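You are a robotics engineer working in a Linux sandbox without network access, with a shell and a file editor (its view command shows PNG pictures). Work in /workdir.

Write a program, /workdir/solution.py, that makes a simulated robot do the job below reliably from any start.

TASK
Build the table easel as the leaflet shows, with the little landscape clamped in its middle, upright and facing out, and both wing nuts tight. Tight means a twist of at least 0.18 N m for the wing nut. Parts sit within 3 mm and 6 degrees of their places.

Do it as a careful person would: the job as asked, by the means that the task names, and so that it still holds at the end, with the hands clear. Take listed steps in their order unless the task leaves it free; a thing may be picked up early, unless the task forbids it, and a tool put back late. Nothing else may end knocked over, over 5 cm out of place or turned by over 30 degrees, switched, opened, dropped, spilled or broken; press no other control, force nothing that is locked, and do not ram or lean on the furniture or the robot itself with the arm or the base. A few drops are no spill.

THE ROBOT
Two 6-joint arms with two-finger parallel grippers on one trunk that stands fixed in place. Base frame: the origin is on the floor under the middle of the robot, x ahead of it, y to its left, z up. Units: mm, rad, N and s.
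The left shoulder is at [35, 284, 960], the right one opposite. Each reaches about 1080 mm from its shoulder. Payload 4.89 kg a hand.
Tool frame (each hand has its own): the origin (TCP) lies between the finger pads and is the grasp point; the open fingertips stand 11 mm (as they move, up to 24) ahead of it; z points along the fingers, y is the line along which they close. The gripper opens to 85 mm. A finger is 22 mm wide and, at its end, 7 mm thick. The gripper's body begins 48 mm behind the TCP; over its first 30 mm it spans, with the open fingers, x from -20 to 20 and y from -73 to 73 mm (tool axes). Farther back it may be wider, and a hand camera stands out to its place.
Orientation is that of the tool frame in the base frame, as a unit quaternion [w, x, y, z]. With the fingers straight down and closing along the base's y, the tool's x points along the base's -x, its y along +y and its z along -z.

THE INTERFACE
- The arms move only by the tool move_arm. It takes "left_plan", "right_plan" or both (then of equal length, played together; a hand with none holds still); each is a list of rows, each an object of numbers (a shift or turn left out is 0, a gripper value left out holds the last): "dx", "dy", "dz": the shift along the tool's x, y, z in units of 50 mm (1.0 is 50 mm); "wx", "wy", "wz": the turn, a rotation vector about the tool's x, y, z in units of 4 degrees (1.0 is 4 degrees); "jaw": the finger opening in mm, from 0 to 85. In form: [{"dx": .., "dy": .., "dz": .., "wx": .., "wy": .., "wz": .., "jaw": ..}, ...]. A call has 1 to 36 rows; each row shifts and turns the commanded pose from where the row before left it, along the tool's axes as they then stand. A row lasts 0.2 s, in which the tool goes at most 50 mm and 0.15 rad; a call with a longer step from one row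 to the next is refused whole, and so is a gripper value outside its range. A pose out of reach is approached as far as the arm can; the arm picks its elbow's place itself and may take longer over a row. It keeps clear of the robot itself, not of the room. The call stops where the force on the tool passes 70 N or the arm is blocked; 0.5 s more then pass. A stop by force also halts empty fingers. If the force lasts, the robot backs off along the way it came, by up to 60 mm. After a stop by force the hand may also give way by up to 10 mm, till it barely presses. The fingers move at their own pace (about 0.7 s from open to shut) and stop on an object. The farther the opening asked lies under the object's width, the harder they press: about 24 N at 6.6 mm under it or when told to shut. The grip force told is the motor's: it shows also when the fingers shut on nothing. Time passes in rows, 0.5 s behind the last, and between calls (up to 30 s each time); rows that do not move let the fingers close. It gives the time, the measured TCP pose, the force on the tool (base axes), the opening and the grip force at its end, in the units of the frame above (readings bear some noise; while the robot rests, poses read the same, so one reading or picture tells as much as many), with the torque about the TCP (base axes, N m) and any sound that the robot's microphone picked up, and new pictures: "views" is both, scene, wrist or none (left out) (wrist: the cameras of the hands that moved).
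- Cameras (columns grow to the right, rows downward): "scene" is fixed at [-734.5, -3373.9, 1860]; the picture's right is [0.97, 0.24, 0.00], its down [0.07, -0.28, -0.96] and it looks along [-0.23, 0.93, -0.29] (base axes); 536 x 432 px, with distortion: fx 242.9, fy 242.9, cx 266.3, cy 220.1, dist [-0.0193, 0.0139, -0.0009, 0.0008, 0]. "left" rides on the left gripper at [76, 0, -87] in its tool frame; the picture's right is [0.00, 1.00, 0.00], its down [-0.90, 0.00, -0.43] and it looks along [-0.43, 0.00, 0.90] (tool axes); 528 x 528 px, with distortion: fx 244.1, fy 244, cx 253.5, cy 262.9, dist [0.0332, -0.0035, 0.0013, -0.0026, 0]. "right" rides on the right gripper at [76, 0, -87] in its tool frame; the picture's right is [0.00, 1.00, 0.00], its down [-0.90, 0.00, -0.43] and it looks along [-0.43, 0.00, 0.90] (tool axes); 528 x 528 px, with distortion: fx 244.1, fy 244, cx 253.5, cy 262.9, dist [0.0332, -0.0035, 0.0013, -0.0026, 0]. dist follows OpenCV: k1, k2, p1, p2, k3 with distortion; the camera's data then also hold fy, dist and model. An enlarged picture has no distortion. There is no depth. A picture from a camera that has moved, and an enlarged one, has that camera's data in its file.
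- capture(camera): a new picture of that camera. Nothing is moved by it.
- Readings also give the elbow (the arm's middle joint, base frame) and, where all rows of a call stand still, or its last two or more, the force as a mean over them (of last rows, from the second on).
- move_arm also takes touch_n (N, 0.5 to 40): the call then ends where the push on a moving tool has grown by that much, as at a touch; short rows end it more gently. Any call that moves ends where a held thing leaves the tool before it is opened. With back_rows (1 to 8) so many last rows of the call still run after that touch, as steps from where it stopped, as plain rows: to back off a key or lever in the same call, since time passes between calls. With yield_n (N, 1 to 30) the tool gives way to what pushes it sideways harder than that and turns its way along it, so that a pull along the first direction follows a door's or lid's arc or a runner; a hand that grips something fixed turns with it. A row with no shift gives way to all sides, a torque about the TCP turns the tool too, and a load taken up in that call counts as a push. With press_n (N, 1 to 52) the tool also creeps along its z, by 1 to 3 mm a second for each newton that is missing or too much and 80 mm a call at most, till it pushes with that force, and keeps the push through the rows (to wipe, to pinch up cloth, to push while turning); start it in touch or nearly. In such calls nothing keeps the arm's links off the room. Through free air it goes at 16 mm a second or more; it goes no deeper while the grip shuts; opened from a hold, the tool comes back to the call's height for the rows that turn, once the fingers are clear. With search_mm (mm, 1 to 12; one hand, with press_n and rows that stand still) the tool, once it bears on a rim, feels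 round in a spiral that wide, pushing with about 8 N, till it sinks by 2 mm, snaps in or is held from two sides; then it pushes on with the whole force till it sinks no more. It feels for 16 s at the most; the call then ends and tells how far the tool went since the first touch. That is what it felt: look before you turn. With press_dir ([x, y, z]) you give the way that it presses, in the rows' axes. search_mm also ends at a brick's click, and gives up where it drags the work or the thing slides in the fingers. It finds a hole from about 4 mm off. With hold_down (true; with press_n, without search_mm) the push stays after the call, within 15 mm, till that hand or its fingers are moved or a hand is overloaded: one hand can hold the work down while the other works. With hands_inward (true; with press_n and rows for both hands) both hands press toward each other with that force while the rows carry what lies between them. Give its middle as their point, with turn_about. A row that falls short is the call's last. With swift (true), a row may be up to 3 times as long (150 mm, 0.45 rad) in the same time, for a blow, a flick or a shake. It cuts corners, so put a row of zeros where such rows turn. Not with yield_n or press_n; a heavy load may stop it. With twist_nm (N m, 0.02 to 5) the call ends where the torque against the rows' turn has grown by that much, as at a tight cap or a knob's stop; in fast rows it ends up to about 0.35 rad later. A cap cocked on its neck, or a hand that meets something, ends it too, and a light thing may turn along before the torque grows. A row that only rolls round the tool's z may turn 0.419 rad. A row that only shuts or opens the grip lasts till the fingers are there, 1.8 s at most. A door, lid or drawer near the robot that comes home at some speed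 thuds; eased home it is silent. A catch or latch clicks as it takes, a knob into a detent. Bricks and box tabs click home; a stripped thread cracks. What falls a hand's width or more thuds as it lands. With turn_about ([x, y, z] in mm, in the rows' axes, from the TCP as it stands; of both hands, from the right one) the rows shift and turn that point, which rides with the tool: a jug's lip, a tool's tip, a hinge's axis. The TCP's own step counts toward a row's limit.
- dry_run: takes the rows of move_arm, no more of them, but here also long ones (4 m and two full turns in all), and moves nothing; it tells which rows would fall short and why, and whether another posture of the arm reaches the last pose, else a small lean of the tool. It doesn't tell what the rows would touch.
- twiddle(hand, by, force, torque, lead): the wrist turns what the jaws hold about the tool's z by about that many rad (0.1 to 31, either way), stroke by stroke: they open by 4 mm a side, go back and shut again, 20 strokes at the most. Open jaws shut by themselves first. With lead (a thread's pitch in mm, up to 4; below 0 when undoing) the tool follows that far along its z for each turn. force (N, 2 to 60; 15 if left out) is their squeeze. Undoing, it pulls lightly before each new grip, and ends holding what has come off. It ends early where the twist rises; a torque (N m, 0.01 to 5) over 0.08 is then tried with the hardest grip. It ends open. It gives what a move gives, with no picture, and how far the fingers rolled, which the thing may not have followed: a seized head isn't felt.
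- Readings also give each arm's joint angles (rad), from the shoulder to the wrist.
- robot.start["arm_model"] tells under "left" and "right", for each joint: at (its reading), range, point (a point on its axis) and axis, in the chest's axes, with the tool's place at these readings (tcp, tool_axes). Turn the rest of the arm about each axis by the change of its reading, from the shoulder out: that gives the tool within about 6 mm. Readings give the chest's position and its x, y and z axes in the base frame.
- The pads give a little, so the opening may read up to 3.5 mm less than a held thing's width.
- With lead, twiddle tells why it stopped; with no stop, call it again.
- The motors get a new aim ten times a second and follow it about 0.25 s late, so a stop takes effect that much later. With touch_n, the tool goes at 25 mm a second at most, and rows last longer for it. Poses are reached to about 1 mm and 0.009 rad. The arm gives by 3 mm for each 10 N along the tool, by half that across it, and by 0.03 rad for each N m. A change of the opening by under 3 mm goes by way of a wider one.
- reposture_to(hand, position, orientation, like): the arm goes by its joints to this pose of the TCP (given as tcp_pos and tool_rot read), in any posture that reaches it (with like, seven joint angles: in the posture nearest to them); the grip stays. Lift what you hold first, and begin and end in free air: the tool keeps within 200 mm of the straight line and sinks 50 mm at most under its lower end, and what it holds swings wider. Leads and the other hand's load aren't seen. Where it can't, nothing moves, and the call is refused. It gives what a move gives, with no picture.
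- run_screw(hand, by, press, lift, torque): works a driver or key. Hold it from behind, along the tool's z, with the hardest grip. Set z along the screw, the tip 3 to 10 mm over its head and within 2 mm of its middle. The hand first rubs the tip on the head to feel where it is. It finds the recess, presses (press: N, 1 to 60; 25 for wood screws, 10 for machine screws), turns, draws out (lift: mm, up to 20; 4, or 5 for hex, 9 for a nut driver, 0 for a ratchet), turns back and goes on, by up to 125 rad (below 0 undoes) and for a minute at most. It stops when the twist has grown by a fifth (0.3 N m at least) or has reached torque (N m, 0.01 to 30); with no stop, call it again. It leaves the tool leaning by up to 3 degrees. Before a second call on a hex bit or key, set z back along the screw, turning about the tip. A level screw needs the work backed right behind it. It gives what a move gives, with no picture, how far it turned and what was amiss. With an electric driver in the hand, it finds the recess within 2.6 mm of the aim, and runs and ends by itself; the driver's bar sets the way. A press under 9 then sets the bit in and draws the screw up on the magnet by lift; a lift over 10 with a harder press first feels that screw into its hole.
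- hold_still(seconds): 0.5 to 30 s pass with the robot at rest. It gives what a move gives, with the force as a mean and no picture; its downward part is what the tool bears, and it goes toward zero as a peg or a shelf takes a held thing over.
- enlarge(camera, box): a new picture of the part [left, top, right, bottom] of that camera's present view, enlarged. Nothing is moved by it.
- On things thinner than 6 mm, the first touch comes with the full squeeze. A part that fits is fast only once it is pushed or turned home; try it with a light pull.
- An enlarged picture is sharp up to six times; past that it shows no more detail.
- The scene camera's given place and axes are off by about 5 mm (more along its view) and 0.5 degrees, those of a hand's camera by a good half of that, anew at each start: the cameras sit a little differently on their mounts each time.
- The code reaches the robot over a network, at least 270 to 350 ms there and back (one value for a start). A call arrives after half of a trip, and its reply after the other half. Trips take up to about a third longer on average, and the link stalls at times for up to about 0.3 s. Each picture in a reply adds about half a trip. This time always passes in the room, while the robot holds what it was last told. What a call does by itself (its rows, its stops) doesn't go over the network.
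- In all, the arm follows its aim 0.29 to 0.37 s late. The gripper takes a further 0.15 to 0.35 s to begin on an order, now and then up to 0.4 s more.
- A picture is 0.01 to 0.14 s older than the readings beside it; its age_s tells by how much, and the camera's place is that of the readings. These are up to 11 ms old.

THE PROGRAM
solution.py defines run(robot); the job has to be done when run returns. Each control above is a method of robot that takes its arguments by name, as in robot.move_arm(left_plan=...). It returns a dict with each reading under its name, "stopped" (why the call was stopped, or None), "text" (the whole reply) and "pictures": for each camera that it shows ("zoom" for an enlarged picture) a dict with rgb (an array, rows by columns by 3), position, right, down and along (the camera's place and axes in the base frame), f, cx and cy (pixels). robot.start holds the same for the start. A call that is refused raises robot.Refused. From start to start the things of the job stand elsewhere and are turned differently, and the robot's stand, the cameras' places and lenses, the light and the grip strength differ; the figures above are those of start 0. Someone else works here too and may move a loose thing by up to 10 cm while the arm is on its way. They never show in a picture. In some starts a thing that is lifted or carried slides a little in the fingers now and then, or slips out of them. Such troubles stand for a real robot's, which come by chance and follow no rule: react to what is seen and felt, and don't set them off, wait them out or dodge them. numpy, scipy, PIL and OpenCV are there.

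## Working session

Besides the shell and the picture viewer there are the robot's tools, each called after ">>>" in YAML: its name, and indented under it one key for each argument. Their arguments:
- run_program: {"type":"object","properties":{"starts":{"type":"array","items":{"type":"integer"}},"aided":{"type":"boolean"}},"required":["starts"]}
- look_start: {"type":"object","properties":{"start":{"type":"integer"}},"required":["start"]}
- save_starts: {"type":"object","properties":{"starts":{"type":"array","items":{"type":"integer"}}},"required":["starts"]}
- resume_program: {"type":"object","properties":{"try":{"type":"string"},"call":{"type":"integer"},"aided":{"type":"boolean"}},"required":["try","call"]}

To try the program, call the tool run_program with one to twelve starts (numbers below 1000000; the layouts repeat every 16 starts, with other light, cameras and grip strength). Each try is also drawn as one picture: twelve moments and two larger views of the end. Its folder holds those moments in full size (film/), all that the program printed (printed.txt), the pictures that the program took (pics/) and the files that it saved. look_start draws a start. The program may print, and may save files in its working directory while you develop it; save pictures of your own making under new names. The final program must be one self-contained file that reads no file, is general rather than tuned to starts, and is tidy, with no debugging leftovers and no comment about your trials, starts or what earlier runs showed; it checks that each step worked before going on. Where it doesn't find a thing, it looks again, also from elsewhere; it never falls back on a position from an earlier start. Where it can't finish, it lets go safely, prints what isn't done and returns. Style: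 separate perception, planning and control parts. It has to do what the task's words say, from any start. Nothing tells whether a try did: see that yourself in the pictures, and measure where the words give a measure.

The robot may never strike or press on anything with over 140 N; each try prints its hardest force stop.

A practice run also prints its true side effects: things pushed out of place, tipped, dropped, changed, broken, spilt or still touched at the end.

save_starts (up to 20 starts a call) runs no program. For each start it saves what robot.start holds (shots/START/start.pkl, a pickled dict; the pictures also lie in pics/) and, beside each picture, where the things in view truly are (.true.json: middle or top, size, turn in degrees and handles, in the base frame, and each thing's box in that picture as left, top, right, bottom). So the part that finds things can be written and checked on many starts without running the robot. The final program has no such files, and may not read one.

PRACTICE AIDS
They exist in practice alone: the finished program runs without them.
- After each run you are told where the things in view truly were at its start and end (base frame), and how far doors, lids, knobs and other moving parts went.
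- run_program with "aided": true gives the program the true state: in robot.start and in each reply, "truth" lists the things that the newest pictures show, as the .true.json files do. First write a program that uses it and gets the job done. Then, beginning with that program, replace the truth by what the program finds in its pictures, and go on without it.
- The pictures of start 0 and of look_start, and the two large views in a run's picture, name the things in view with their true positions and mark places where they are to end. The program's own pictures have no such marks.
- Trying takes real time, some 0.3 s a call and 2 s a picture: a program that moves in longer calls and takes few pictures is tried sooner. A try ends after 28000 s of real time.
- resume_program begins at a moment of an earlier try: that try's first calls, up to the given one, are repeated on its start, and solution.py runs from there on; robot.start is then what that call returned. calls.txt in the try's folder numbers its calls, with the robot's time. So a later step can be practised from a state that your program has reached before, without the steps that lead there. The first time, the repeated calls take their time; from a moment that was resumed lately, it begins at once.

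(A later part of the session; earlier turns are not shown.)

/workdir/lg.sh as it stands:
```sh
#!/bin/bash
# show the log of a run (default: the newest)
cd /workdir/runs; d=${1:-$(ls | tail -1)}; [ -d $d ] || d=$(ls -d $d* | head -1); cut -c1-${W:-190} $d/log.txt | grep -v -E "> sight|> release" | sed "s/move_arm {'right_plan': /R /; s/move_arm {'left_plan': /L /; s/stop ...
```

```bash
cd /workdir && ./lg.sh 066_start290 > /tmp/l290.txt; n=$(grep -n "not on its stud" /tmp/l290.txt | head -1 | cut -d: -f1); sed -n "$((n-45)),$((n+6))p" /tmp/l290.txt
```

```text
 fit rail moved [1. 0.6 -0.1 0.1 -0. 0.1] agree 0.65 vs truth [1.3 -0.1 2.3] yaw -0.3 tilt 0.4/0
 fit stud moved [0.1 0.2 -0. 0. 0. -0. ] agree 0.68
 #181 t485 R 4} tcp [494.9 -410.8 1025.2] F [0.8 -0.2 0.6] T [1. -3. 1.] gap 14.7 
 #182 t487 hold_still {seconds: 1.0} tcp [495. -410.9 1025.3] F [-0.5 -0.2 0.2] T [1. 1. 0.] gap 14.7 
 #183 t488 R 1} tcp [495.2 -410.8 1024.1] F [0. -0.6 -0.4] T [-1. 2. 0.] gap 14.7 
 #184 t491 R 10, touch_n: 2.0} tcp [494.2 -410.4 1016. ] F [-0.1 -0.1 -0.2] T [0. 1. -4.] gap 14.7 row10: TOUCH 
 #185 t496 R 20} tcp [494.5 -411. 1015.3] F [0. 0.3 2.7] T [2. 4. 6.] gap 14.7 
 #186 t497 R 1} tcp [494.4 -411.1 1015.8] F [0.5 -0.9 -4.4] T [1. -1. 2.] gap 14.7 
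 #187 t498 hold_still {seconds: 1.0} tcp [494.5 -411.1 1016. ] F [0. -1.3 -3.9] T [-3. 0. 6.] gap 14.7 
 #188 t500 R 1} tcp [494.5 -411.1 1016.1] F [0. 0.8 -4.1] T [-1. -1. -2.] gap 14.7 
> fasten
 #189 t503 R 9} [54.0] tcp [494.4 -411.6 1020.6] F [0.1 0.4 0.5] T [0. -3. 0.] gap 54.3 
 #190 t505 R 1} [0.0] tcp [494.5 -411.6 1020.5] F [-0.4 0.2 0.1] T [2. -1. -5.] gap 14.8 
 #191 t507 R 9, twist_nm: 0.2} tcp [495.4 -412. 1020. ] F [0.4 -0.5 -0.6] T [3. 0. 3.] gap 14.8 
 #192 t511 R 9} [54.0] tcp [494.6 -412.6 1021.1] F [0. -0.9 -0.5] T [1. 2. 3.] gap 53.9 
 #193 t513 R 1} [0.0] tcp [494.6 -412. 1021. ] F [-0.7 -0.1 -0.4] T [2. -1. 3.] gap 14.7 
 #194 t515 R 9, twist_nm: 0.2} tcp [494.3 -411.2 1020.2] F [0.5 -0.4 3.3] T [4. 0. 3.] gap 14.7 
 #195 t519 R 9} [54.0] tcp [494.2 -411.4 1019.7] F [0.4 -0.8 -0.3] T [3. -3. 0.] gap 53.8 
 #196 t520 R 1} [0.0] tcp [494.3 -411.4 1019.8] F [0. -0.4 1. ] T [2. 1. -3.] gap 15.0 
 #197 t523 R 9, twist_nm: 0.2} tcp [494.8 -411.9 1018.9] F [-0.3 0.1 0.2] T [-2. 3. 2.] gap 15.0 
 #198 t526 R 9} [54.0] tcp [495.4 -412. 1020.4] F [0.7 -0.5 -0.4] T [5. 0. -3.] gap 54.3 
 #199 t528 R 1} [0.0] tcp [495.4 -412. 1020.2] F [-1.5 0. 0.6] T [2. 3. 3.] gap 14.8 
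 #200 t531 R 9, twist_nm: 0.2} tcp [494.4 -411.5 1019.4] F [-0.1 0.4 2.8] T [3. 3. 1.] gap 14.8 
 #201 t534 R 9} [54.0] tcp [495.5 -411.8 1017.7] F [0.1 -0.5 -0.2] T [0. -1. -3.] gap 53.9 
 #202 t536 R 1} [0.0] tcp [495. -412.4 1017.4] F [0.5 0.5 -0.5] T [4. 0. -1.] gap 14.8 
 #203 t539 R 9, twist_nm: 0.2} tcp [494.6 -412.7 1017.6] F [-0.8 0. 0.6] T [2. 5. 1.] gap 14.8 
 #204 t543 R 9} [54.0] tcp [494.5 -411.2 1019.9] F [-0.8 0.4 0.6] T [-2. 0. 1.] gap 53.9 
 #205 t545 R 1} [0.0] tcp [494.4 -411.2 1019.9] F [-0.1 0.4 -1. ] T [-3. -1. 1.] gap 15.0 
 #206 t548 R 9, twist_nm: 0.2} tcp [495.2 -411.7 1019.1] F [-0.9 -0.4 5.4] T [1. 1. 2.] gap 15.0 
 #207 t552 R 9} [54.0] tcp [495.1 -411.4 1018. ] F [0.8 -0.2 0.8] T [2. -1. 2.] gap 54.0 
 #208 t554 R 1} [0.0] tcp [495. -411.5 1017.9] F [0.4 0.4 0. ] T [2. 4. 0.] gap 14.7 
 #209 t556 R 9, twist_nm: 0.2} tcp [494.2 -411.4 1017.3] F [-0.2 -0.6 3.3] T [3. 1. 3.] gap 14.7 
 #210 t560 R 9} [54.0] tcp [494.8 -412.3 1016.5] F [0.2 -0.6 -0.3] T [1. -1. -2.] gap 53.6 
 #211 t562 R 1} [0.0] tcp [494.4 -412.1 1016.9] F [0.5 -0.1 -0.5] T [0. -6. 3.] gap 14.8 
 #212 t564 R 9, twist_nm: 0.2} tcp [494.8 -411.4 1016.8] F [-1. -0.3 -0.6] T [-1. 1. 0.] gap 14.8 
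 #213 t568 R 9} [54.0] tcp [495.2 -411.7 1017. ] F [0. -0.2 -0.1] T [0. -4. 1.] gap 53.7 
 #214 t570 R 1} [0.0] tcp [495.2 -411.6 1017. ] F [-0.6 0.3 -1. ] T [0. 0. 0.] gap 14.7 
 #215 t572 R 9, twist_nm: 0.2} tcp [494.2 -412.4 1016.3] F [0.2 0.2 2.3] T [2. 4. 3.] gap 14.7 
 #216 t576 R 9} [54.0] tcp [494.7 -411.3 1015.2] F [0. -0.4 0.4] T [-1. 0. -3.] gap 54.0 
 #217 t577 R 1} [0.0] tcp [494.8 -411.3 1015.3] F [0.8 0.2 -0.1] T [1. 2. 4.] gap 15.1 
 #218 t584 R 23, twist_nm: 0.2} tcp [495.2 -411.9 1015.3] F [-0.8 0.9 0.3] T [2. 3. 3.] gap 15.1 
 #219 t587 R 9} [54.0] tcp [494.6 -411.5 1018. ] F [0.2 0.3 0.1] T [-3. -1. 4.] gap 53.7 
 #220 t589 R 1} [0.0] tcp [495.2 -411.4 1020.5] F [-0.3 0.1 6.5] T [1. 4. -6.] gap 3.6 
 #221 t592 R 1} [54.0] tcp [495.2 -411.7 1019.7] F [-0.4 0. -0.2] T [-4. -2. -3.] gap 54.2 
 #222 t595 R 6} tcp [494.7 -412.2 1061.4] F [1. -0.4 -0.1] T [0. 0. 1.] gap 54.2 
PRINT the nut is not on its stud
> relocate nut
 #223 t596 R 4} tcp [496.4 -470.5 1058.6] F [0.5 -0.3 -0.1] T [-2. -2. 1.] gap 54.2 
 #225 t604 R 30} tcp [568.7 -420. 943.5] F [0.6 0.3 -0.8] T [1. 4. 3.] gap 54.2 
< suspects cpu 2 [(0.19, array([636.8, -316.2, 732.3]), 126)]
 #227 t609 R 9} tcp [570.4 -611. 1060.4] F [0.6 0.2 -0.1] T [2. 3. -3.] gap 54.2 
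 #229 t612 R 8} tcp [582.6 -786.8 1031.2] F [0.3 -0.5 0.9] T [0. 2. -2.] gap 54.2 
```

```bash
cd /workdir && ./lg.sh 066_start291 > /tmp/l291.txt; n=$(grep -n "steps farther" /tmp/l291.txt | head -1 | cut -d: -f1); sed -n "$((n-25)),$((n+8))p" /tmp/l291.txt; cat src/g_control.py
```

```text
 #226 t619 R 1} tcp [247.3 -798.5 782.8] F [0.2 -0.1 0.4] T [-1. 0. 4.] gap 30.7 
 #227 t622 R 10, touch_n: 5.0} tcp [250.5 -794.2 747.3] F [0.1 0.3 -0.1] T [0. 3. 3.] gap 30.7 
 #228 t624 R 1} [0.0] tcp [250.5 -794.2 747.5] F [-0.3 -0.7 0.4] T [0. 1. 1.] gap 15.2 
 #229 t626 R 5} tcp [248.6 -795. 787. ] F [0. -0.1 -0.8] T [0. 4. -1.] gap 15.2 
> insert
 #230 t634 R 36} tcp [505.1 -684. 999.8] F [-0.5 1. 0.2] T [1. -2. -4.] gap 15.2 
 #231 t638 R 16} tcp [547.3 -565.9 1058.3] F [0.9 0.4 -0.2] T [1. 3. -1.] gap 15.2 
 EXTRA {2.80 times; it has an f, cx and cy of its own: }
 fit nut moved [-0.7 -0.5 0.4 -0.1 0.1 -0.6] agree 0.90 vs truth [0. 0.4 0.6] yaw -0.2 tilt 0.6/0
 fit base moved [1.3 -1.3 -0.1 0. 0. -1.5] agree 0.69 vs truth [2.5 0.5 0.5] yaw 0.6 tilt 0.0/0
 fit base moved [1. -3.1 0. 0. 0. -1.7] agree 0.90 vs truth [0.8 0.6 0.6] yaw 0.5 tilt 0.0/0
 fit rail moved [-0.7 0.5 0. 0. -0. -0.1] agree 0.82 vs truth [-0.1 -0.1 0.3] yaw 0.3 tilt 0.2/0
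 fit rail moved [-0.5 -1. 0.1 0.1 -0.1 -0.6] agree 0.82 vs truth [0.4 -0.1 0.3] yaw -0.1 tilt 0.4/0
 fit stud moved [0.3 0.2 -0. 0. 0. 0. ] agree 0.69
 #234 t641 R 4} tcp [545.2 -570.7 1024.2] F [-0.6 0.1 0.2] T [-2. -3. 1.] gap 15.2 
 #235 t643 hold_still {seconds: 1.0} tcp [545.3 -570.7 1024.3] F [0. -0.2 0.5] T [2. -1. 0.] gap 15.2 
 #236 t644 R 1} tcp [544.1 -570.6 1024.4] F [-0.1 -0.5 -0.4] T [1. 2. -2.] gap 15.2 
 #237 t647 R 11, touch_n: 2.0} tcp [544.2 -569.7 1018.5] F [-0.1 0.5 -2.2] T [-1. -2. -2.] gap 15.2 row8: TOUCH 
 #238 t652 R 20} tcp [544.5 -569.8 1017.5] F [2.2 1.3 2.2] T [12. -1. 4.] gap 15.2 
 #239 t653 R 1} tcp [544.5 -570.3 1017.9] F [0.9 0.2 -6.9] T [0. 4. -4.] gap 15.2 
 #240 t655 hold_still {seconds: 1.0} tcp [544.6 -570.3 1018.6] F [0.5 0.8 -6. ] T [-3. 1. -6.] gap 15.2 
 #241 t656 R 1} tcp [544.8 -570.5 1018.2] F [0. 0.7 -1.4] T [0. 1. -1.] gap 15.2 
> fasten
 #242 t658 R 1} [54.0] tcp [544.9 -570.7 1017.8] F [-1.1 0. -0.5] T [-1. 1. 1.] gap 54.0 
 #243 t660 R 6} tcp [543.6 -570. 1063.9] F [-0.4 0.5 -0.1] T [1. 0. 0.] gap 54.0 
PRINT row 2 steps farther than a row can; nothing moved
> put_away
> put_away
> let_go
> park
 #244 t667 R 27} tcp [348.8 -425.1 1397.9] F [-0.3 0.1 -1. ] T [3. -2. 1.] gap 54.0 
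PRINT Not done: 1 x nut not mounted
STATE 244
PRINT calls 244 cpu 42 real 558


# ======================================================================================
# Control, part 1: one hand's moves, grip and camera.
# ======================================================================================

class Trouble(Exception):
    """A step did not work out."""


class NoWay(Trouble):
    """An arm has no clear way to where it is wanted."""


class Slipped(Trouble):
    """A part has slipped out of the fingers."""


class Askew(Trouble):
    """A part is no longer held as it was gripped."""


def plan_rows(path):
    """The rows of move_arm that lead along these tool poses."""
    steps = np.array([pose_twist(inv(a) @ b) for a, b in zip(path, path[1:])]) / np.repeat([50, 4 * DEG], 3)
    return [dict(zip(("dx", "dy", "dz", "wx", "wy", "wz"), step)) for step in steps.round(6).tolist()]


class Hand:
    """One arm with its gripper and camera, and its latest readings."""

    def __init__(self, robot, side):
        self.robot, self.side = robot, side
        start = robot.start
        model = start["arm_model"][side]
        self.arm = Kinematics(model, np.array(start["chest position"]))
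        self.take_readings(start)
        self.aim, self.doubt = self.tool, 0.0
        self.mount = Mount(pose_from_axes(model["tool_axes"], self.tool[:3, 3]), start["pictures"][side])
        self.calibrated = False
        self.load = self.hold = None    # the part in the hand, and the grip on it as it now is

    @property
    def held(self):
        """The load's pose in the tool frame."""
        return inv(self.hold.pose)

    def take_readings(self, reply):
        def reading(name):
            return np.array(reply[f"{self.side}_{name}"], float)

        w, x, y, z = reading("tool_rot")
        self.tool = shift(*reading("tcp_pos"))
        self.tool[:3, :3] = Rotation.from_quat([x, y, z, w]).as_matrix()
        self.joints = np.delete(reading("joint angles"), 2)
        self.opening = float(reading("finger_gap"))
        self.force = reading("mean force" if f"{self.side}_mean force" in reply else "ft_force")
        self.torque = reading("ft_torque")
        self.stopped = reply["stopped"]

    def follow(self, poses, jaw=None, **options):
        """Take the tool through the poses, one row each. Returns whether it got to the end."""
        for start in range(0, len(poses), 36):
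            path = [self.aim] + poses[start:start + 36]
            rows = plan_rows(path)
            if jaw is not None and start == 0:
                rows[0]["jaw"] = float(jaw)
            self.take_readings(self.robot.move_arm(**{f"{self.side}_plan": rows}, **options))
            self.update_aim(path)
            if self.load:
                self.check_hold()
            if self.stopped:
                return False
        return True

    def check_hold(self):
        if self.opening < 1.5 or self.stopped_by("left the tool"):
            raise Slipped(f"the {self.load.kind} slipped out of the fingers")
        if abs(self.opening - self.hold.width) > 4.0:
            self.hold = self.hold._replace(width=self.opening, mounts=False)
            raise Askew(f"the {self.load.kind} turned in the fingers")

    def update_aim(self, path):
        """Keep track of the commanded pose. Each move lands a little off it, so weigh the readings in."""
        length = sum(np.abs(pose_twist(inv(a) @ b)) @ np.repeat([1, 200], 3) for a, b in zip(path, path[1:]))
        if not self.stopped and gap_between(path[-1], self.tool)[0] > 7 + 0.4 * np.linalg.norm(self.force):
            self.stopped = "short of its aim"
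        if self.stopped and self.stopped_by("as was asked"):
            fine = [pose for a, b in zip(path, path[1:]) for pose in between(a, b, 0.25, 0.1)]
            self.aim = min(fine, key=lambda pose: np.dot(gap_between(pose, self.tool), (1, 2)))
            self.doubt += 0.5
        elif self.stopped:
            self.aim, self.doubt = self.tool, 4.0
        elif length > 1e-3:
            self.aim = path[-1]
            self.doubt += 0.03 + (length / 200) ** 2
            if np.linalg.norm(self.force) < 3.0:
                gain = self.doubt / (self.doubt + 1)
                self.aim = self.aim @ twist_pose(gain * pose_twist(inv(self.aim) @ self.tool))
                self.doubt = gain

    def stopped_by(self, words):
        return words in (self.stopped or "")

    def line(self, goal, step=30.0, angle=6.0, **options):
        """A straight move, by at most a step (mm) and an angle (degrees) in each row."""
        return self.follow(between(self.aim, goal, step, angle)[1:], **options)

    def travel(self, joints, step):
        """Follow a route of joint angles, starting and ending softly."""
        poses = self.arm.forward(joints)[0]
        steps = np.array([gap_between(a, b) for a, b in zip(poses, poses[1:])]) / (step, step / 6)
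        rows = np.r_[0, np.cumsum(steps.max(axis=1) + 1e-6)]
        count = math.ceil(rows[-1]) + 2
        pace = np.minimum(1.0, np.minimum(np.arange(count) + 1, count - np.arange(count)) / 2.0)
        marks = np.cumsum(pace) / pace.sum() * rows[-1]
        even = np.stack([np.interp(marks, rows, angles) for angles in joints.T], axis=1)
        return self.follow(list(self.arm.forward(even)[0]))

    def feel(self, goal, force, step):
        """Move straight toward the goal until the push grows by the force. Returns how far it is still off."""
        way = unit(goal[:3, 3] - self.tool[:3, 3])
        self.line(goal, step, touch_n=force)
        return float((goal[:3, 3] - self.tool[:3, 3]) @ way)

    def grip(self, opening):
        self.follow([self.aim], jaw=opening)
        return self.opening

    def rest(self, seconds=0.6):
        """Stand still and take the mean force."""
        self.take_readings(self.robot.hold_still(seconds=seconds))
        return self.force

    def picture(self):
        return self.view(self.robot.capture(camera=self.side)["pictures"][self.side])

    def close_up(self, points, border=8.0):
        """An enlarged picture that holds these points (base frame), with a border (mm) around them."""
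        local = apply(inv(self.tool @ self.mount.camera), points)
        pixels = project(self.mount.lens, local)
        size = np.array(self.mount.lens["rgb"].shape[1::-1]) - 1.0
        border *= self.mount.lens["f"] / max(np.median(local[:, 2]), 50.0)
        low, high = np.clip(pixels.min(axis=0) - border, 0, size), np.clip(pixels.max(axis=0) + border, 0, size)
        half = np.clip((high - low).max(), size.min() / 5, size.min()) / 2
        middle = np.clip((low + high) / 2, half, size - half)
        box = np.rint(np.r_[middle - half, middle + half]).astype(int).tolist()
        return self.view(self.robot.enlarge(camera=self.side, box=box)["pictures"]["zoom"])

    def view(self, picture):
        """A picture as a view. It also tells where the tool has come to rest."""
        view = View(picture, self.mount, self.opening)
        self.tool = view.tool
        return view


class Rig:
    """Both arms in the scene. Mostly one works, while the other is parked."""

    def __init__(self, robot):
        self.robot = robot
        self.hands = hands = [Hand(robot, side) for side in ("left", "right")]
        self.centre = np.mean([hand.tool[:3, 3] for hand in hands], axis=0)
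        nearest = min(np.linalg.norm((self.centre - hand.arm.foot)[:2]) for hand in hands)
        self.scene = Scene(self.centre[2] - 25, nearest + 330)
        self.planners = [Planner(hand, other, self.scene) for hand, other in (hands, hands[::-1])]
        self.parked = []

    def surveyor(self):
        """The planner of the arm that is nearer to the work."""
        return min(self.planners, key=lambda planner: np.linalg.norm(planner.arm.foot - self.centre))

    def park(self, planner):
        if planner not in self.parked:
            self.follow_route(planner, planner.arm.tool(planner.PARKED))
            self.parked.append(planner)

    def go(self, planner, goal, jaw=None):
        """Take a hand to a tool pose through free air, and set its fingers to an opening there."""
        self.park(next(other for other in self.planners if other is not planner))
        self.follow_route(planner, goal, jaw)

    def follow_route(self, planner, goal, jaw=None):
        """The same, with the other arm left where it is."""
        hand = planner.hand
        self.parked = [other for other in self.parked if other is not planner]
        route = planner.route(goal, jaw)
        if route is None:
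            raise NoWay(f"the {hand.side} arm finds no clear way")
        if not hand.travel(route, 28.0 if hand.load else 36.0):
            trouble = NoWay(f"the {hand.side} arm was {hand.stopped}")
            planner.bumps = np.vstack([planner.bumps, hand.joints])
            reached = np.argmin([planner.travel(joints) for joints in route])
            hand.travel(np.vstack([hand.joints, route[reached::-1][:20]]), 20.0)
            raise trouble
        if jaw and abs(jaw - hand.opening) > 1.0:
            hand.grip(jaw)

    def in_step(self, paths, **options):
        """Move both tools at once, by the steps of their paths. Returns whether they kept to these."""
        for start in range(0, len(paths[0]) - 1, 10):
            pieces = {hand: path[start:start + 11] for hand, path in zip(self.hands, paths)}
            plans = {f"{hand.side}_plan": plan_rows(piece) for hand, piece in pieces.items()}
            reply = self.robot.move_arm(**plans, **options)
            for hand in self.hands:
                hand.take_readings(reply)
                hand.aim, hand.doubt = hand.tool, 4.0
            if reply["stopped"] or any(gap_between(hand.tool, piece[-1])[0] > 9 for hand, piece in pieces.items()):
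                return False
        return True
```

```bash
cd /workdir && ls runs/066_start291/ && tail -8 runs/066_start291/calls.txt | cut -c1-600; cat dev/hook.py; cat lg.sh
```

```text
calls.txt
film
film.png
log.txt
ov_033_0.jpg
ov_041_0.jpg
ov_041_1.jpg
ov_049_0.jpg
ov_052_0.jpg
ov_059_0.jpg
ov_059_1.jpg
ov_067_0.jpg
ov_070_0.jpg
ov_077_0.jpg
ov_082_0.jpg
ov_085_0.jpg
ov_092_0.jpg
ov_092_1.jpg
ov_100_0.jpg
ov_104_0.jpg
ov_112_0.jpg
ov_112_1.jpg
ov_120_0.jpg
ov_125_0.jpg
ov_132_0.jpg
ov_132_1.jpg
ov_139_0.jpg
ov_139_1.jpg
ov_146_0.jpg
ov_149_0.jpg
ov_157_0.jpg
ov_157_1.jpg
ov_164_0.jpg
ov_167_0.jpg
ov_175_0.jpg
ov_175_1.jpg
ov_225_0.jpg
ov_233_0.jpg
ov_233_1.jpg
pics
printed.txt
solution.py
state_100.pkl
state_122.pkl
state_146.pkl
state_164.pkl
state_222.pkl
state_244.pkl
state_30.pkl
state_49.pkl
state_67.pkl
237 646.8 s move_arm
238 651.9 s move_arm
239 653.1 s move_arm
240 654.9 s hold_still
241 656.0 s move_arm
242 658.2 s move_arm
243 660.4 s move_arm
244 666.9 s move_arm


# ---------------- dev hook ----------------
import pickle, json, time, os, traceback
np.set_printoptions(precision=1, suppress=True, linewidth=170)
CFG = json.load(open('/workdir/dev/cfg.json'))
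LOG = open('log.txt', 'w')
def log(*a):
    LOG.write(' '.join(map(str, a)) + '\n'); LOG.flush()
class Spy:
    def __init__(self, robot):
        self.r, self.n, self.start, self.Refused, self.truth, self.t = robot, 0, robot.start, robot.Refused, {}, 0
    def __getattr__(self, name):
        def call(**kw):
            if DROP['at'] is not None and name == 'move_arm':
                key = [k for k in kw if k.endswith('plan')][0]; rows = kw[key]
                if 'touch_n' in kw: DROP['at'] = None
                elif len(rows) >= DROP['at']:
                    at, DROP['at'] = DROP['at'], None; DROP['left'] -= 1; log('DROPPING at row', at)
                    rows = rows[:at + 1]; rows[max(at - 3, 0)]['jaw'] = 23.0
                    call(**{key: rows}); call(**{key: [{}] * 3}); reply = call(**{key: [{'jaw': 0.0}]})
                    return dict(reply, stopped='the held thing left the tool')
                else: DROP['at'] -= len(rows)
            reply = getattr(self.r, name)(**kw); self.n += 1
            side = 'left' if 'left_plan' in kw or kw.get('camera') == 'left' else 'right'
            if name == 'hold_still': side = getattr(self, 'side', 'right')
            self.side = side
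            o = {k: (len(v) if k.endswith('plan') else v) for k, v in kw.items()}
            jaws = [r['jaw'] for k, v in kw.items() if k.endswith('plan') for r in v if 'jaw' in r]
            g = lambda k: np.array(reply.get(side + '_' + k, np.nan))
            self.t = reply.get('t', self.t)
            if name not in ("capture","enlarge"): log(f'  #{self.n} t{self.t:.0f} {name} {o} {jaws or ""} tcp', g('tcp_pos'), 'F', g('ft_force'), 'T', g('ft_torque') * 100, 'gap', g('finger_gap'), (reply['stopped'] or '').replace('the force on the tool changed by as much as was asked; the commanded pose now lies on the row\'s line, as far along as the tool got','TOUCH').replace('the torque grew by the amount asked; the commanded pose is now the measured one','TWIST'), ' '.join(l for l in reply['text'].split('\n') if 'sound' in l.lower() or 'heard' in l.lower()))
            x = {k: v for k, v in reply.items() if k not in self.start and 'allow' not in k and 'mean force' not in k and k not in ('taken', 'truth') and 'as was asked' not in str(v) and 'amount asked' not in str(v) and k != 'heard'}
            if x: log('     EXTRA', x)
            if reply.get('truth'): self.truth = reply['truth']
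            return reply
        return call
DROP = dict(at=None, left=CFG.get('drops', 0))
SPY = None; BUILDER = None
if CFG.get('until'): ORDER = ORDER[:ORDER.index(CFG['until']) + 1]
NAMES = {'base': 'easel base', 'upright': 'easel upright', 'ledge': 'dark easel ledge', 'canvas': 'little landscape', 'clamp': 'pale easel clamp', 'rail': 'head rail', 'nut': 'wing nut', 'leaflet': 'leaflet'}
def peek(hand, *kinds):
    hand.picture()
    for t in SPY.truth:
        if t['name'] in [NAMES[k] for k in kinds] and (t['name'] != 'wing nut' or np.linalg.norm(t['centre'] - hand.tool[:3, 3]) < 60): log('      truth', t['name'].split()[-1], t['centre'], 'yaw', t['yaw'], 'tilt', t['tilt'], 'foot', t['foot_top_z'][0])
def kind_of(shape): return next(k for k, v in SHAPES.items() if v is shape)
_fit = fit_pose; FITS = []; QUIET = [0]
def fit_pose(shape, guess, views, freedom, blockers=(), search=True):
    pose = _fit(shape, guess, views, freedom, blockers, search)
    if not QUIET[0]:
        k = kind_of(shape); mid = apply(pose, (shape.low + shape.high) / 2)
        T = [t for t in SPY.truth if t['name'] == NAMES.get(k)]
        t = min(T, key=lambda t: np.linalg.norm(t['centre'] - mid)) if T else None
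        log(f'    fit {k} moved', pose_twist(inv(guess) @ pose) * [1, 1, 1, 57.3, 57.3, 57.3], 'agree %.2f' % agreement(shape, pose, views, blockers), *(('vs truth', mid - t['centre'], 'yaw %.1f' % ((heading(pose) - t['yaw'] + 90) % 180 - 90), 'tilt %.1f/%s' % (lean(pose), t['tilt'])) if t else ()))
        for i, v in enumerate(views):
            if not hasattr(v, 'im'): v.im = np.asarray(v.lens['rgb'])[..., ::-1].copy(); v.name = 'ov/%03d_%d.jpg' % (SPY.n, i)
            e = Edges(shape, pose, v, blockers)
            if len(e.points):
                for p, o, s in zip(e.pixels, *e.match(1.5)):
                    cv2.circle(v.im, tuple(np.rint(p * 16).astype(int)), 12, (0, 255, 0) if abs(o) < 1.8 * e.slack and s > .2 else (0, 0, 255), -1, cv2.LINE_AA, 4)
            cv2.imwrite(v.name.replace('/', '_'), v.im)
        if CFG.get('keep'):
            FITS.append(dict(n=SPY.n, kind=k, guess=guess, pose=pose, freedom=freedom, search=search, blockers=[(kind_of(s), p) for s, p in blockers], truth=t,
                             views=[(v.lens, v.mount.given, v.mount.correction, v.mount.table_colour, v.opening) for v in views]))
    return pose
def wrap(cls, name, quiet=False, show=lambda r: ''):
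    f = getattr(cls, name)
    def g(*a, **k):
        t0 = time.process_time(); QUIET[0] += quiet
        if not quiet and QUIET[0] == 0: log(f'> {name}', *[x.kind for x in a if isinstance(x, Thing)], *[x for x in a if isinstance(x, str)])
        try: r = f(*a, **k)
        finally: QUIET[0] -= quiet
        if quiet and QUIET[0] == 0: log(f'< {name} cpu {time.process_time() - t0:.0f}', show(r))
        return r
    setattr(cls, name, g)
def show_carry(r):
    thing, c = r
    return c and f'{thing.kind} {c.planner.hand.side} cost {c.cost:.1f} slant {pose_slant(thing.pose @ c.grip.tip @ c.grip.pose):.0f} open {c.grip.opening} lean {lean(thing.pose):.0f} ' + ('RELAY %s lean %.0f' % (c.goal[:3, 3], lean(c.goal)) if c.seat is None else '')
wrap(Looker, 'find_base', True); wrap(Looker, 'calibrate', True); wrap(Scene, 'find', True, lambda r: [t.kind for t in r]); wrap(Chooser, 'next_carry', True, show_carry)
for n, f in list(vars(Builder).items()):
    if callable(f) and n not in ('__init__', 'carrier', 'build', 'fetch', 'advance'): wrap(Builder, n)
wrap(Scene, 'suspects', True, lambda r: [(round(float(l), 2), apply(p, (0, 0, 0)), round(lean(p))) for l, p in r[:3]]); wrap(Scene, 'turn_canvas', True, str); wrap(Looker, 'relocate'); wrap(Looker, 'relocate_easel')
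_vinit = View.__init__
def vinit(self, picture, mount, opening): _vinit(self, picture, mount, opening); self.opening = opening
View.__init__ = vinit
def save_state(b):
    sc = b.scene
    st = dict(scene={k: getattr(sc, k) for k in ('headroom', 'table', 'clutter', 'patch', 'holder_empty', 'wall')}, things=[{k: v for k, v in vars(t).items() if k != 'shape'} for t in sc.things], centre=b.rig.centre,
              parked=[b.rig.planners.index(p) for p in b.rig.parked],
              hands=[dict(hand={k: (v and tuple(v) if k == 'hold' else v) for k, v in vars(p.hand).items() if k not in ('robot', 'arm', 'mount', 'load')}, mount=vars(p.hand.mount), load=p.hand.load and sc.things.index(p.hand.load)) for p in b.rig.planners],
              start={k: v for k, v in SPY.start.items()})
    try: pickle.dump(st, open('state_%d.pkl' % SPY.n, 'wb')); log('STATE', SPY.n)
    except Exception as e: log('NOSTATE', e)
def load_state(robot, f):
    st = pickle.load(open(f, 'rb')); now = robot.start; robot.start = st['start']; b = Builder(robot); sc = b.scene
    vars(sc).update(st['scene']); b.rig.centre = st['centre']; b.rig.parked = [b.rig.planners[i] for i in st['parked']]
    for t, d in zip(sc.things, st['things']): vars(t).update(d)
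    for p, d in zip(b.rig.planners, st['hands']):
        vars(p.hand).update(d['hand']); p.hand.hold = p.hand.hold and Grip(*p.hand.hold); 't' in now and p.hand.take_readings(now); vars(p.hand.mount).update(d['mount']); p.hand.load = None if d['load'] is None else sc.things[d['load']]
    robot.n = int(f.split('_')[-1][:-4]); b.looker.survey = lambda: None; sc.face_out = lambda: None
    return b
_mount = Builder.mount
def lay_flat(b):
    sc, ch, thing = b.scene, b.chooser, b.scene.canvas
    for attempt in range(3):
        picks = [p for p in ch.picks(thing, GRIPS['canvas'])]; face = int(RND.choice([-1, 1])); way = None
        for k in range(3000):
            c = sc.base.middle[:2] + RND.uniform(-350, 350, 2)
            if sc.overhang(c) > -25: continue
            p = shift(*c, sc.table) @ turn('z', RND.uniform(0, 360)) @ resting('canvas', turn('x', 90 * face))
            pts = apply(p, box_corners(np.linspace(-90, 90, 19), (0,), np.linspace(-15, 130, 14)))
            if sc.gaps(np.c_[pts, 0 * pts[:, 0]], [thing, 'table']).min() < 4 or sc.overhang(pts).max() > 45: continue
            goal = raised(p @ shift(z=-4) @ turn('x', -68 * face), -4.5)
            way = ch.best_pick(thing, goal, picks)
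            if way: break
        if not way: return log('PRINT no lay')
        way = way._replace(goal=goal); hand = way.planner.hand
        if not hand.calibrated: b.looker.calibrate(way.planner)
        if b.approach(thing, way): break
    try:
        b.grasp(thing, hand, way.grip); hand.line(raised(hand.aim, LIFT), 8.0)
        b.rig.go(way.planner, raised(goal, LIFT) @ hand.hold.pose); hand.feel(raised(goal, -4) @ hand.hold.pose, 2.5, 3.0); b.release(way.planner)
        b.looker.relocate(way.planner, thing, np.r_[c, 0])
    except Slipped: b.recover(way.planner)
def mount(self, *a):
    if a[0] == 'canvas' and CFG.get('lay'): lay_flat(self)
    save_state(self); return _mount(self, *a)
Builder.mount = mount
def after(cls, name, fn):
    f = getattr(cls, name)
    def g(*a, **k):
        r = f(*a, **k); fn(r, *a); return r
    setattr(cls, name, g)
after(Looker, 'fit_mounted', lambda r, s, hand, part: (log('   OFF', part.kind, r), [log('      truth', t['name'].split()[-1], t['centre'], 'yaw', t['yaw'], 'tilt', t['tilt'], 'foot', t['foot_top_z'][0]) for t in SPY.truth if t['name'] in (NAMES['base'], NAMES[part.kind])]))
after(Wrench, 'draw_tight', lambda r, s: log('   TWIST %.2f height %.1f' % (r, s.height)))
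after(Scene, 'put', lambda r, s, th, pose: QUIET[0] and log('    put', th.kind, th.middle, 'yaw %.0f lean %.0f' % (heading(pose), lean(pose))))
RND = np.random.default_rng()
def arm_drop(r, s, thing, hand, grip):
    if thing.kind == 'canvas' and DROP['left'] > 0 and hand.hold.width > 0:
        u = RND.random(); DROP['at'] = int(RND.integers(5, 7) if u < 0.25 else RND.integers(12, 20) if u < 0.65 else RND.integers(20, 34))
after(Builder, 'grasp', arm_drop)
if CFG.get('bias'):
    _sight = Builder.sight; BIAS = RND.choice([-1, 1], 2) * CFG['bias']
    def sight(self, planner, seat):
        goal = _sight(self, planner, seat)
        if planner.hand.load.kind != 'canvas': return goal
        log('BIAS', BIAS); return goal @ shift(y=BIAS[0]) @ turn('z', BIAS[1])
    Builder.sight = sight
_rec = Builder.recover
def recover(self, planner):
    peek(planner.hand, planner.hand.load.kind); return _rec(self, planner)
Builder.recover = recover
wrap(Chooser, 'hoist', True, lambda r: r and ['HOIST', r[0].quarter] + [(n.side, round(pose_slant(n.pose)), round(float(n.rise), 1)) for n in r])
after(Rig, 'in_step', lambda r, s, paths: (log('   IN_STEP', r, [h.force for h in s.hands], [h.tool[:3, 3] - p[-1][:3, 3] for h, p in zip(s.hands, paths)]), peek(s.surveyor().hand, 'canvas')))
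_print = print
def print(*a):
    log('PRINT', *a); _print(*a)
_run = run
def run(robot):
    global SPY, Builder
    SPY = Spy(robot); t0 = time.time()
    b = load_state(SPY, CFG['state']) if CFG.get('state') else Builder(SPY)
    try:
        if CFG.get('script'): exec(open(CFG['script']).read(), dict(globals(), b=b, robot=SPY))
        else: Builder = lambda robot: b; _run(SPY)
    except Exception: log(traceback.format_exc()[-900:]); print(traceback.format_exc().split('\n')[-2])
    save_state(b)
    if FITS: pickle.dump(FITS, open('fits.pkl', 'wb'))
    print('calls', SPY.n, 'cpu', round(time.process_time()), 'real', round(time.time() - t0))
#!/bin/bash
# show the log of a run (default: the newest)
cd /workdir/runs; d=${1:-$(ls | tail -1)}; [ -d $d ] || d=$(ls -d $d* | head -1); cut -c1-${W:-190} $d/log.txt | grep -v -E "> sight|> release" | sed "s/move_arm {'right_plan': /R /; s/move_arm {'left_plan': /L /; s/stopped in row \([0-9]*\) (\(right\|left\) hand)/row\1/; s/  */ /g; s/\[ /[/g; s/'//g"
```

```bash
cd /workdir && ./lg.sh 066_start296 > /tmp/l296.txt; grep -n "fit base\|^>\|PRINT\|OFF" /tmp/l296.txt | cut -c1-170
```

```text
33:> mount upright
35:> approach upright
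40:> grasp upright
45:> insert
49: fit base moved [0.2 -0.1 0.1 0. 0. 0. ] agree 0.95 vs truth [-0.1 -0.4 -0.6] yaw -0.3 tilt 0.0/0
51:> enter
54:> lower
57:> leave
60: fit base moved [0.9 -0.4 0.1 0. 0. -0.4] agree 0.95 vs truth [0.5 -0.3 -0.5] yaw 0.4 tilt 0.0/0
64: OFF upright [0. 0.1 0.1]
69:> mount upright
71:> approach upright
75:> grasp upright
80:> insert
86: fit base moved [0.3 -0. 0.1 0. 0. -0.1] agree 0.93 vs truth [0.5 -0.5 -0.4] yaw 0.3 tilt 0.0/0
88:> enter
91:> lower
94:> leave
98: fit base moved [-0.7 -0.1 0. 0. 0. 0. ] agree 0.91 vs truth [0.5 -0.8 -0.4] yaw 0.3 tilt 0.0/0
102: OFF upright [-0. 0.1 0.2]
107:> mount ledge
109:> approach ledge
114:> grasp ledge
119:> insert
124: fit base moved [0. 0. 0. 0. 0. 0.] agree 0.00 vs truth [0.5 -0.8 -0.4] yaw 0.3 tilt 0.0/0
125: fit base moved [0. 0. 0. 0. 0. 0.] agree 0.00 vs truth [0.5 -0.8 -0.4] yaw 0.3 tilt 0.0/0
129:> enter
131:> lower
135:> leave
138: fit base moved [0.4 0.8 0. 0. 0. 0.2] agree 0.88 vs truth [0.3 -0.3 -0.3] yaw -0.5 tilt 0.0/0
143: OFF ledge [0.2 -0. 0. ]
147:> mount canvas
149:> approach canvas
155:> grasp canvas
160:> insert
164: fit base moved [-0.3 -0.8 -0. 0. 0. 0. ] agree 0.86 vs truth [-0.5 0.1 -0.4] yaw -0.5 tilt 0.0/0
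168:> enter
171:> lower
173:> leave
176: fit base moved [-0.1 -0.5 -0.1 0. 0. -0.1] agree 0.87 vs truth [0. 0.1 -0.4] yaw 0.4 tilt 0.0/0
181: OFF canvas [-0.2 -0.5 0.2]
187:> mount clamp
189:> approach clamp
194:> grasp clamp
199:> insert
204: fit base moved [-0. 0.1 -0.1 0. 0. 0. ] agree 0.84 vs truth [0.1 0.2 -0.5] yaw 0.5 tilt 0.0/0
205: fit base moved [-0. 0.1 -0.1 0. 0. 0. ] agree 0.85 vs truth [0.1 0.2 -0.5] yaw 0.5 tilt 0.0/0
211:> enter
213:> lower
216:> leave
219: fit base moved [-0.1 -0.2 -0.1 0. 0. -0. ] agree 0.83 vs truth [-0.1 0.3 -0.6] yaw 0.5 tilt 0.0/0
220: fit base moved [-0.1 -0.3 -0.1 0. 0. -0. ] agree 0.83 vs truth [-0.1 0.3 -0.6] yaw 0.5 tilt 0.0/0
225: OFF clamp [0.6 -0.9 0.2]
229:> mount rail
231:> approach rail
236:> grasp rail
241:> insert
246: fit base moved [0.8 0.6 -0.1 0. 0. 0. ] agree 0.86 vs truth [0.5 -0.6 -0.7] yaw 0.5 tilt 0.0/0
252:> enter
254:> lower
257:> leave
260: fit base moved [0.2 0.1 -0. 0. 0. 0. ] agree 0.85 vs truth [0.6 -0.7 -0.7] yaw 0.5 tilt 0.0/0
265: OFF rail [0.3 -1.6 0.1]
269:> mount nut
271:> approach nut
276:> grasp nut
281:> insert
286: fit base moved [-0.4 -0.1 0.1 0. 0. 0.1] agree 0.90 vs truth [0.5 -0.3 -0.6] yaw 0.5 tilt 0.0/0
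298:> fasten
340:> mount nut
342:> approach nut
347:> grasp nut
352:> insert
357: fit base moved [0.3 -0. -0. 0. 0. -0.4] agree 0.89 vs truth [0.5 -0.6 -0.6] yaw 0.2 tilt 0.0/0
369:> fasten
414:> put_away
415:> put_away
416:> let_go
417:> park
419:PRINT The easel is built.
421:PRINT calls 261 cpu 43 real 618
```

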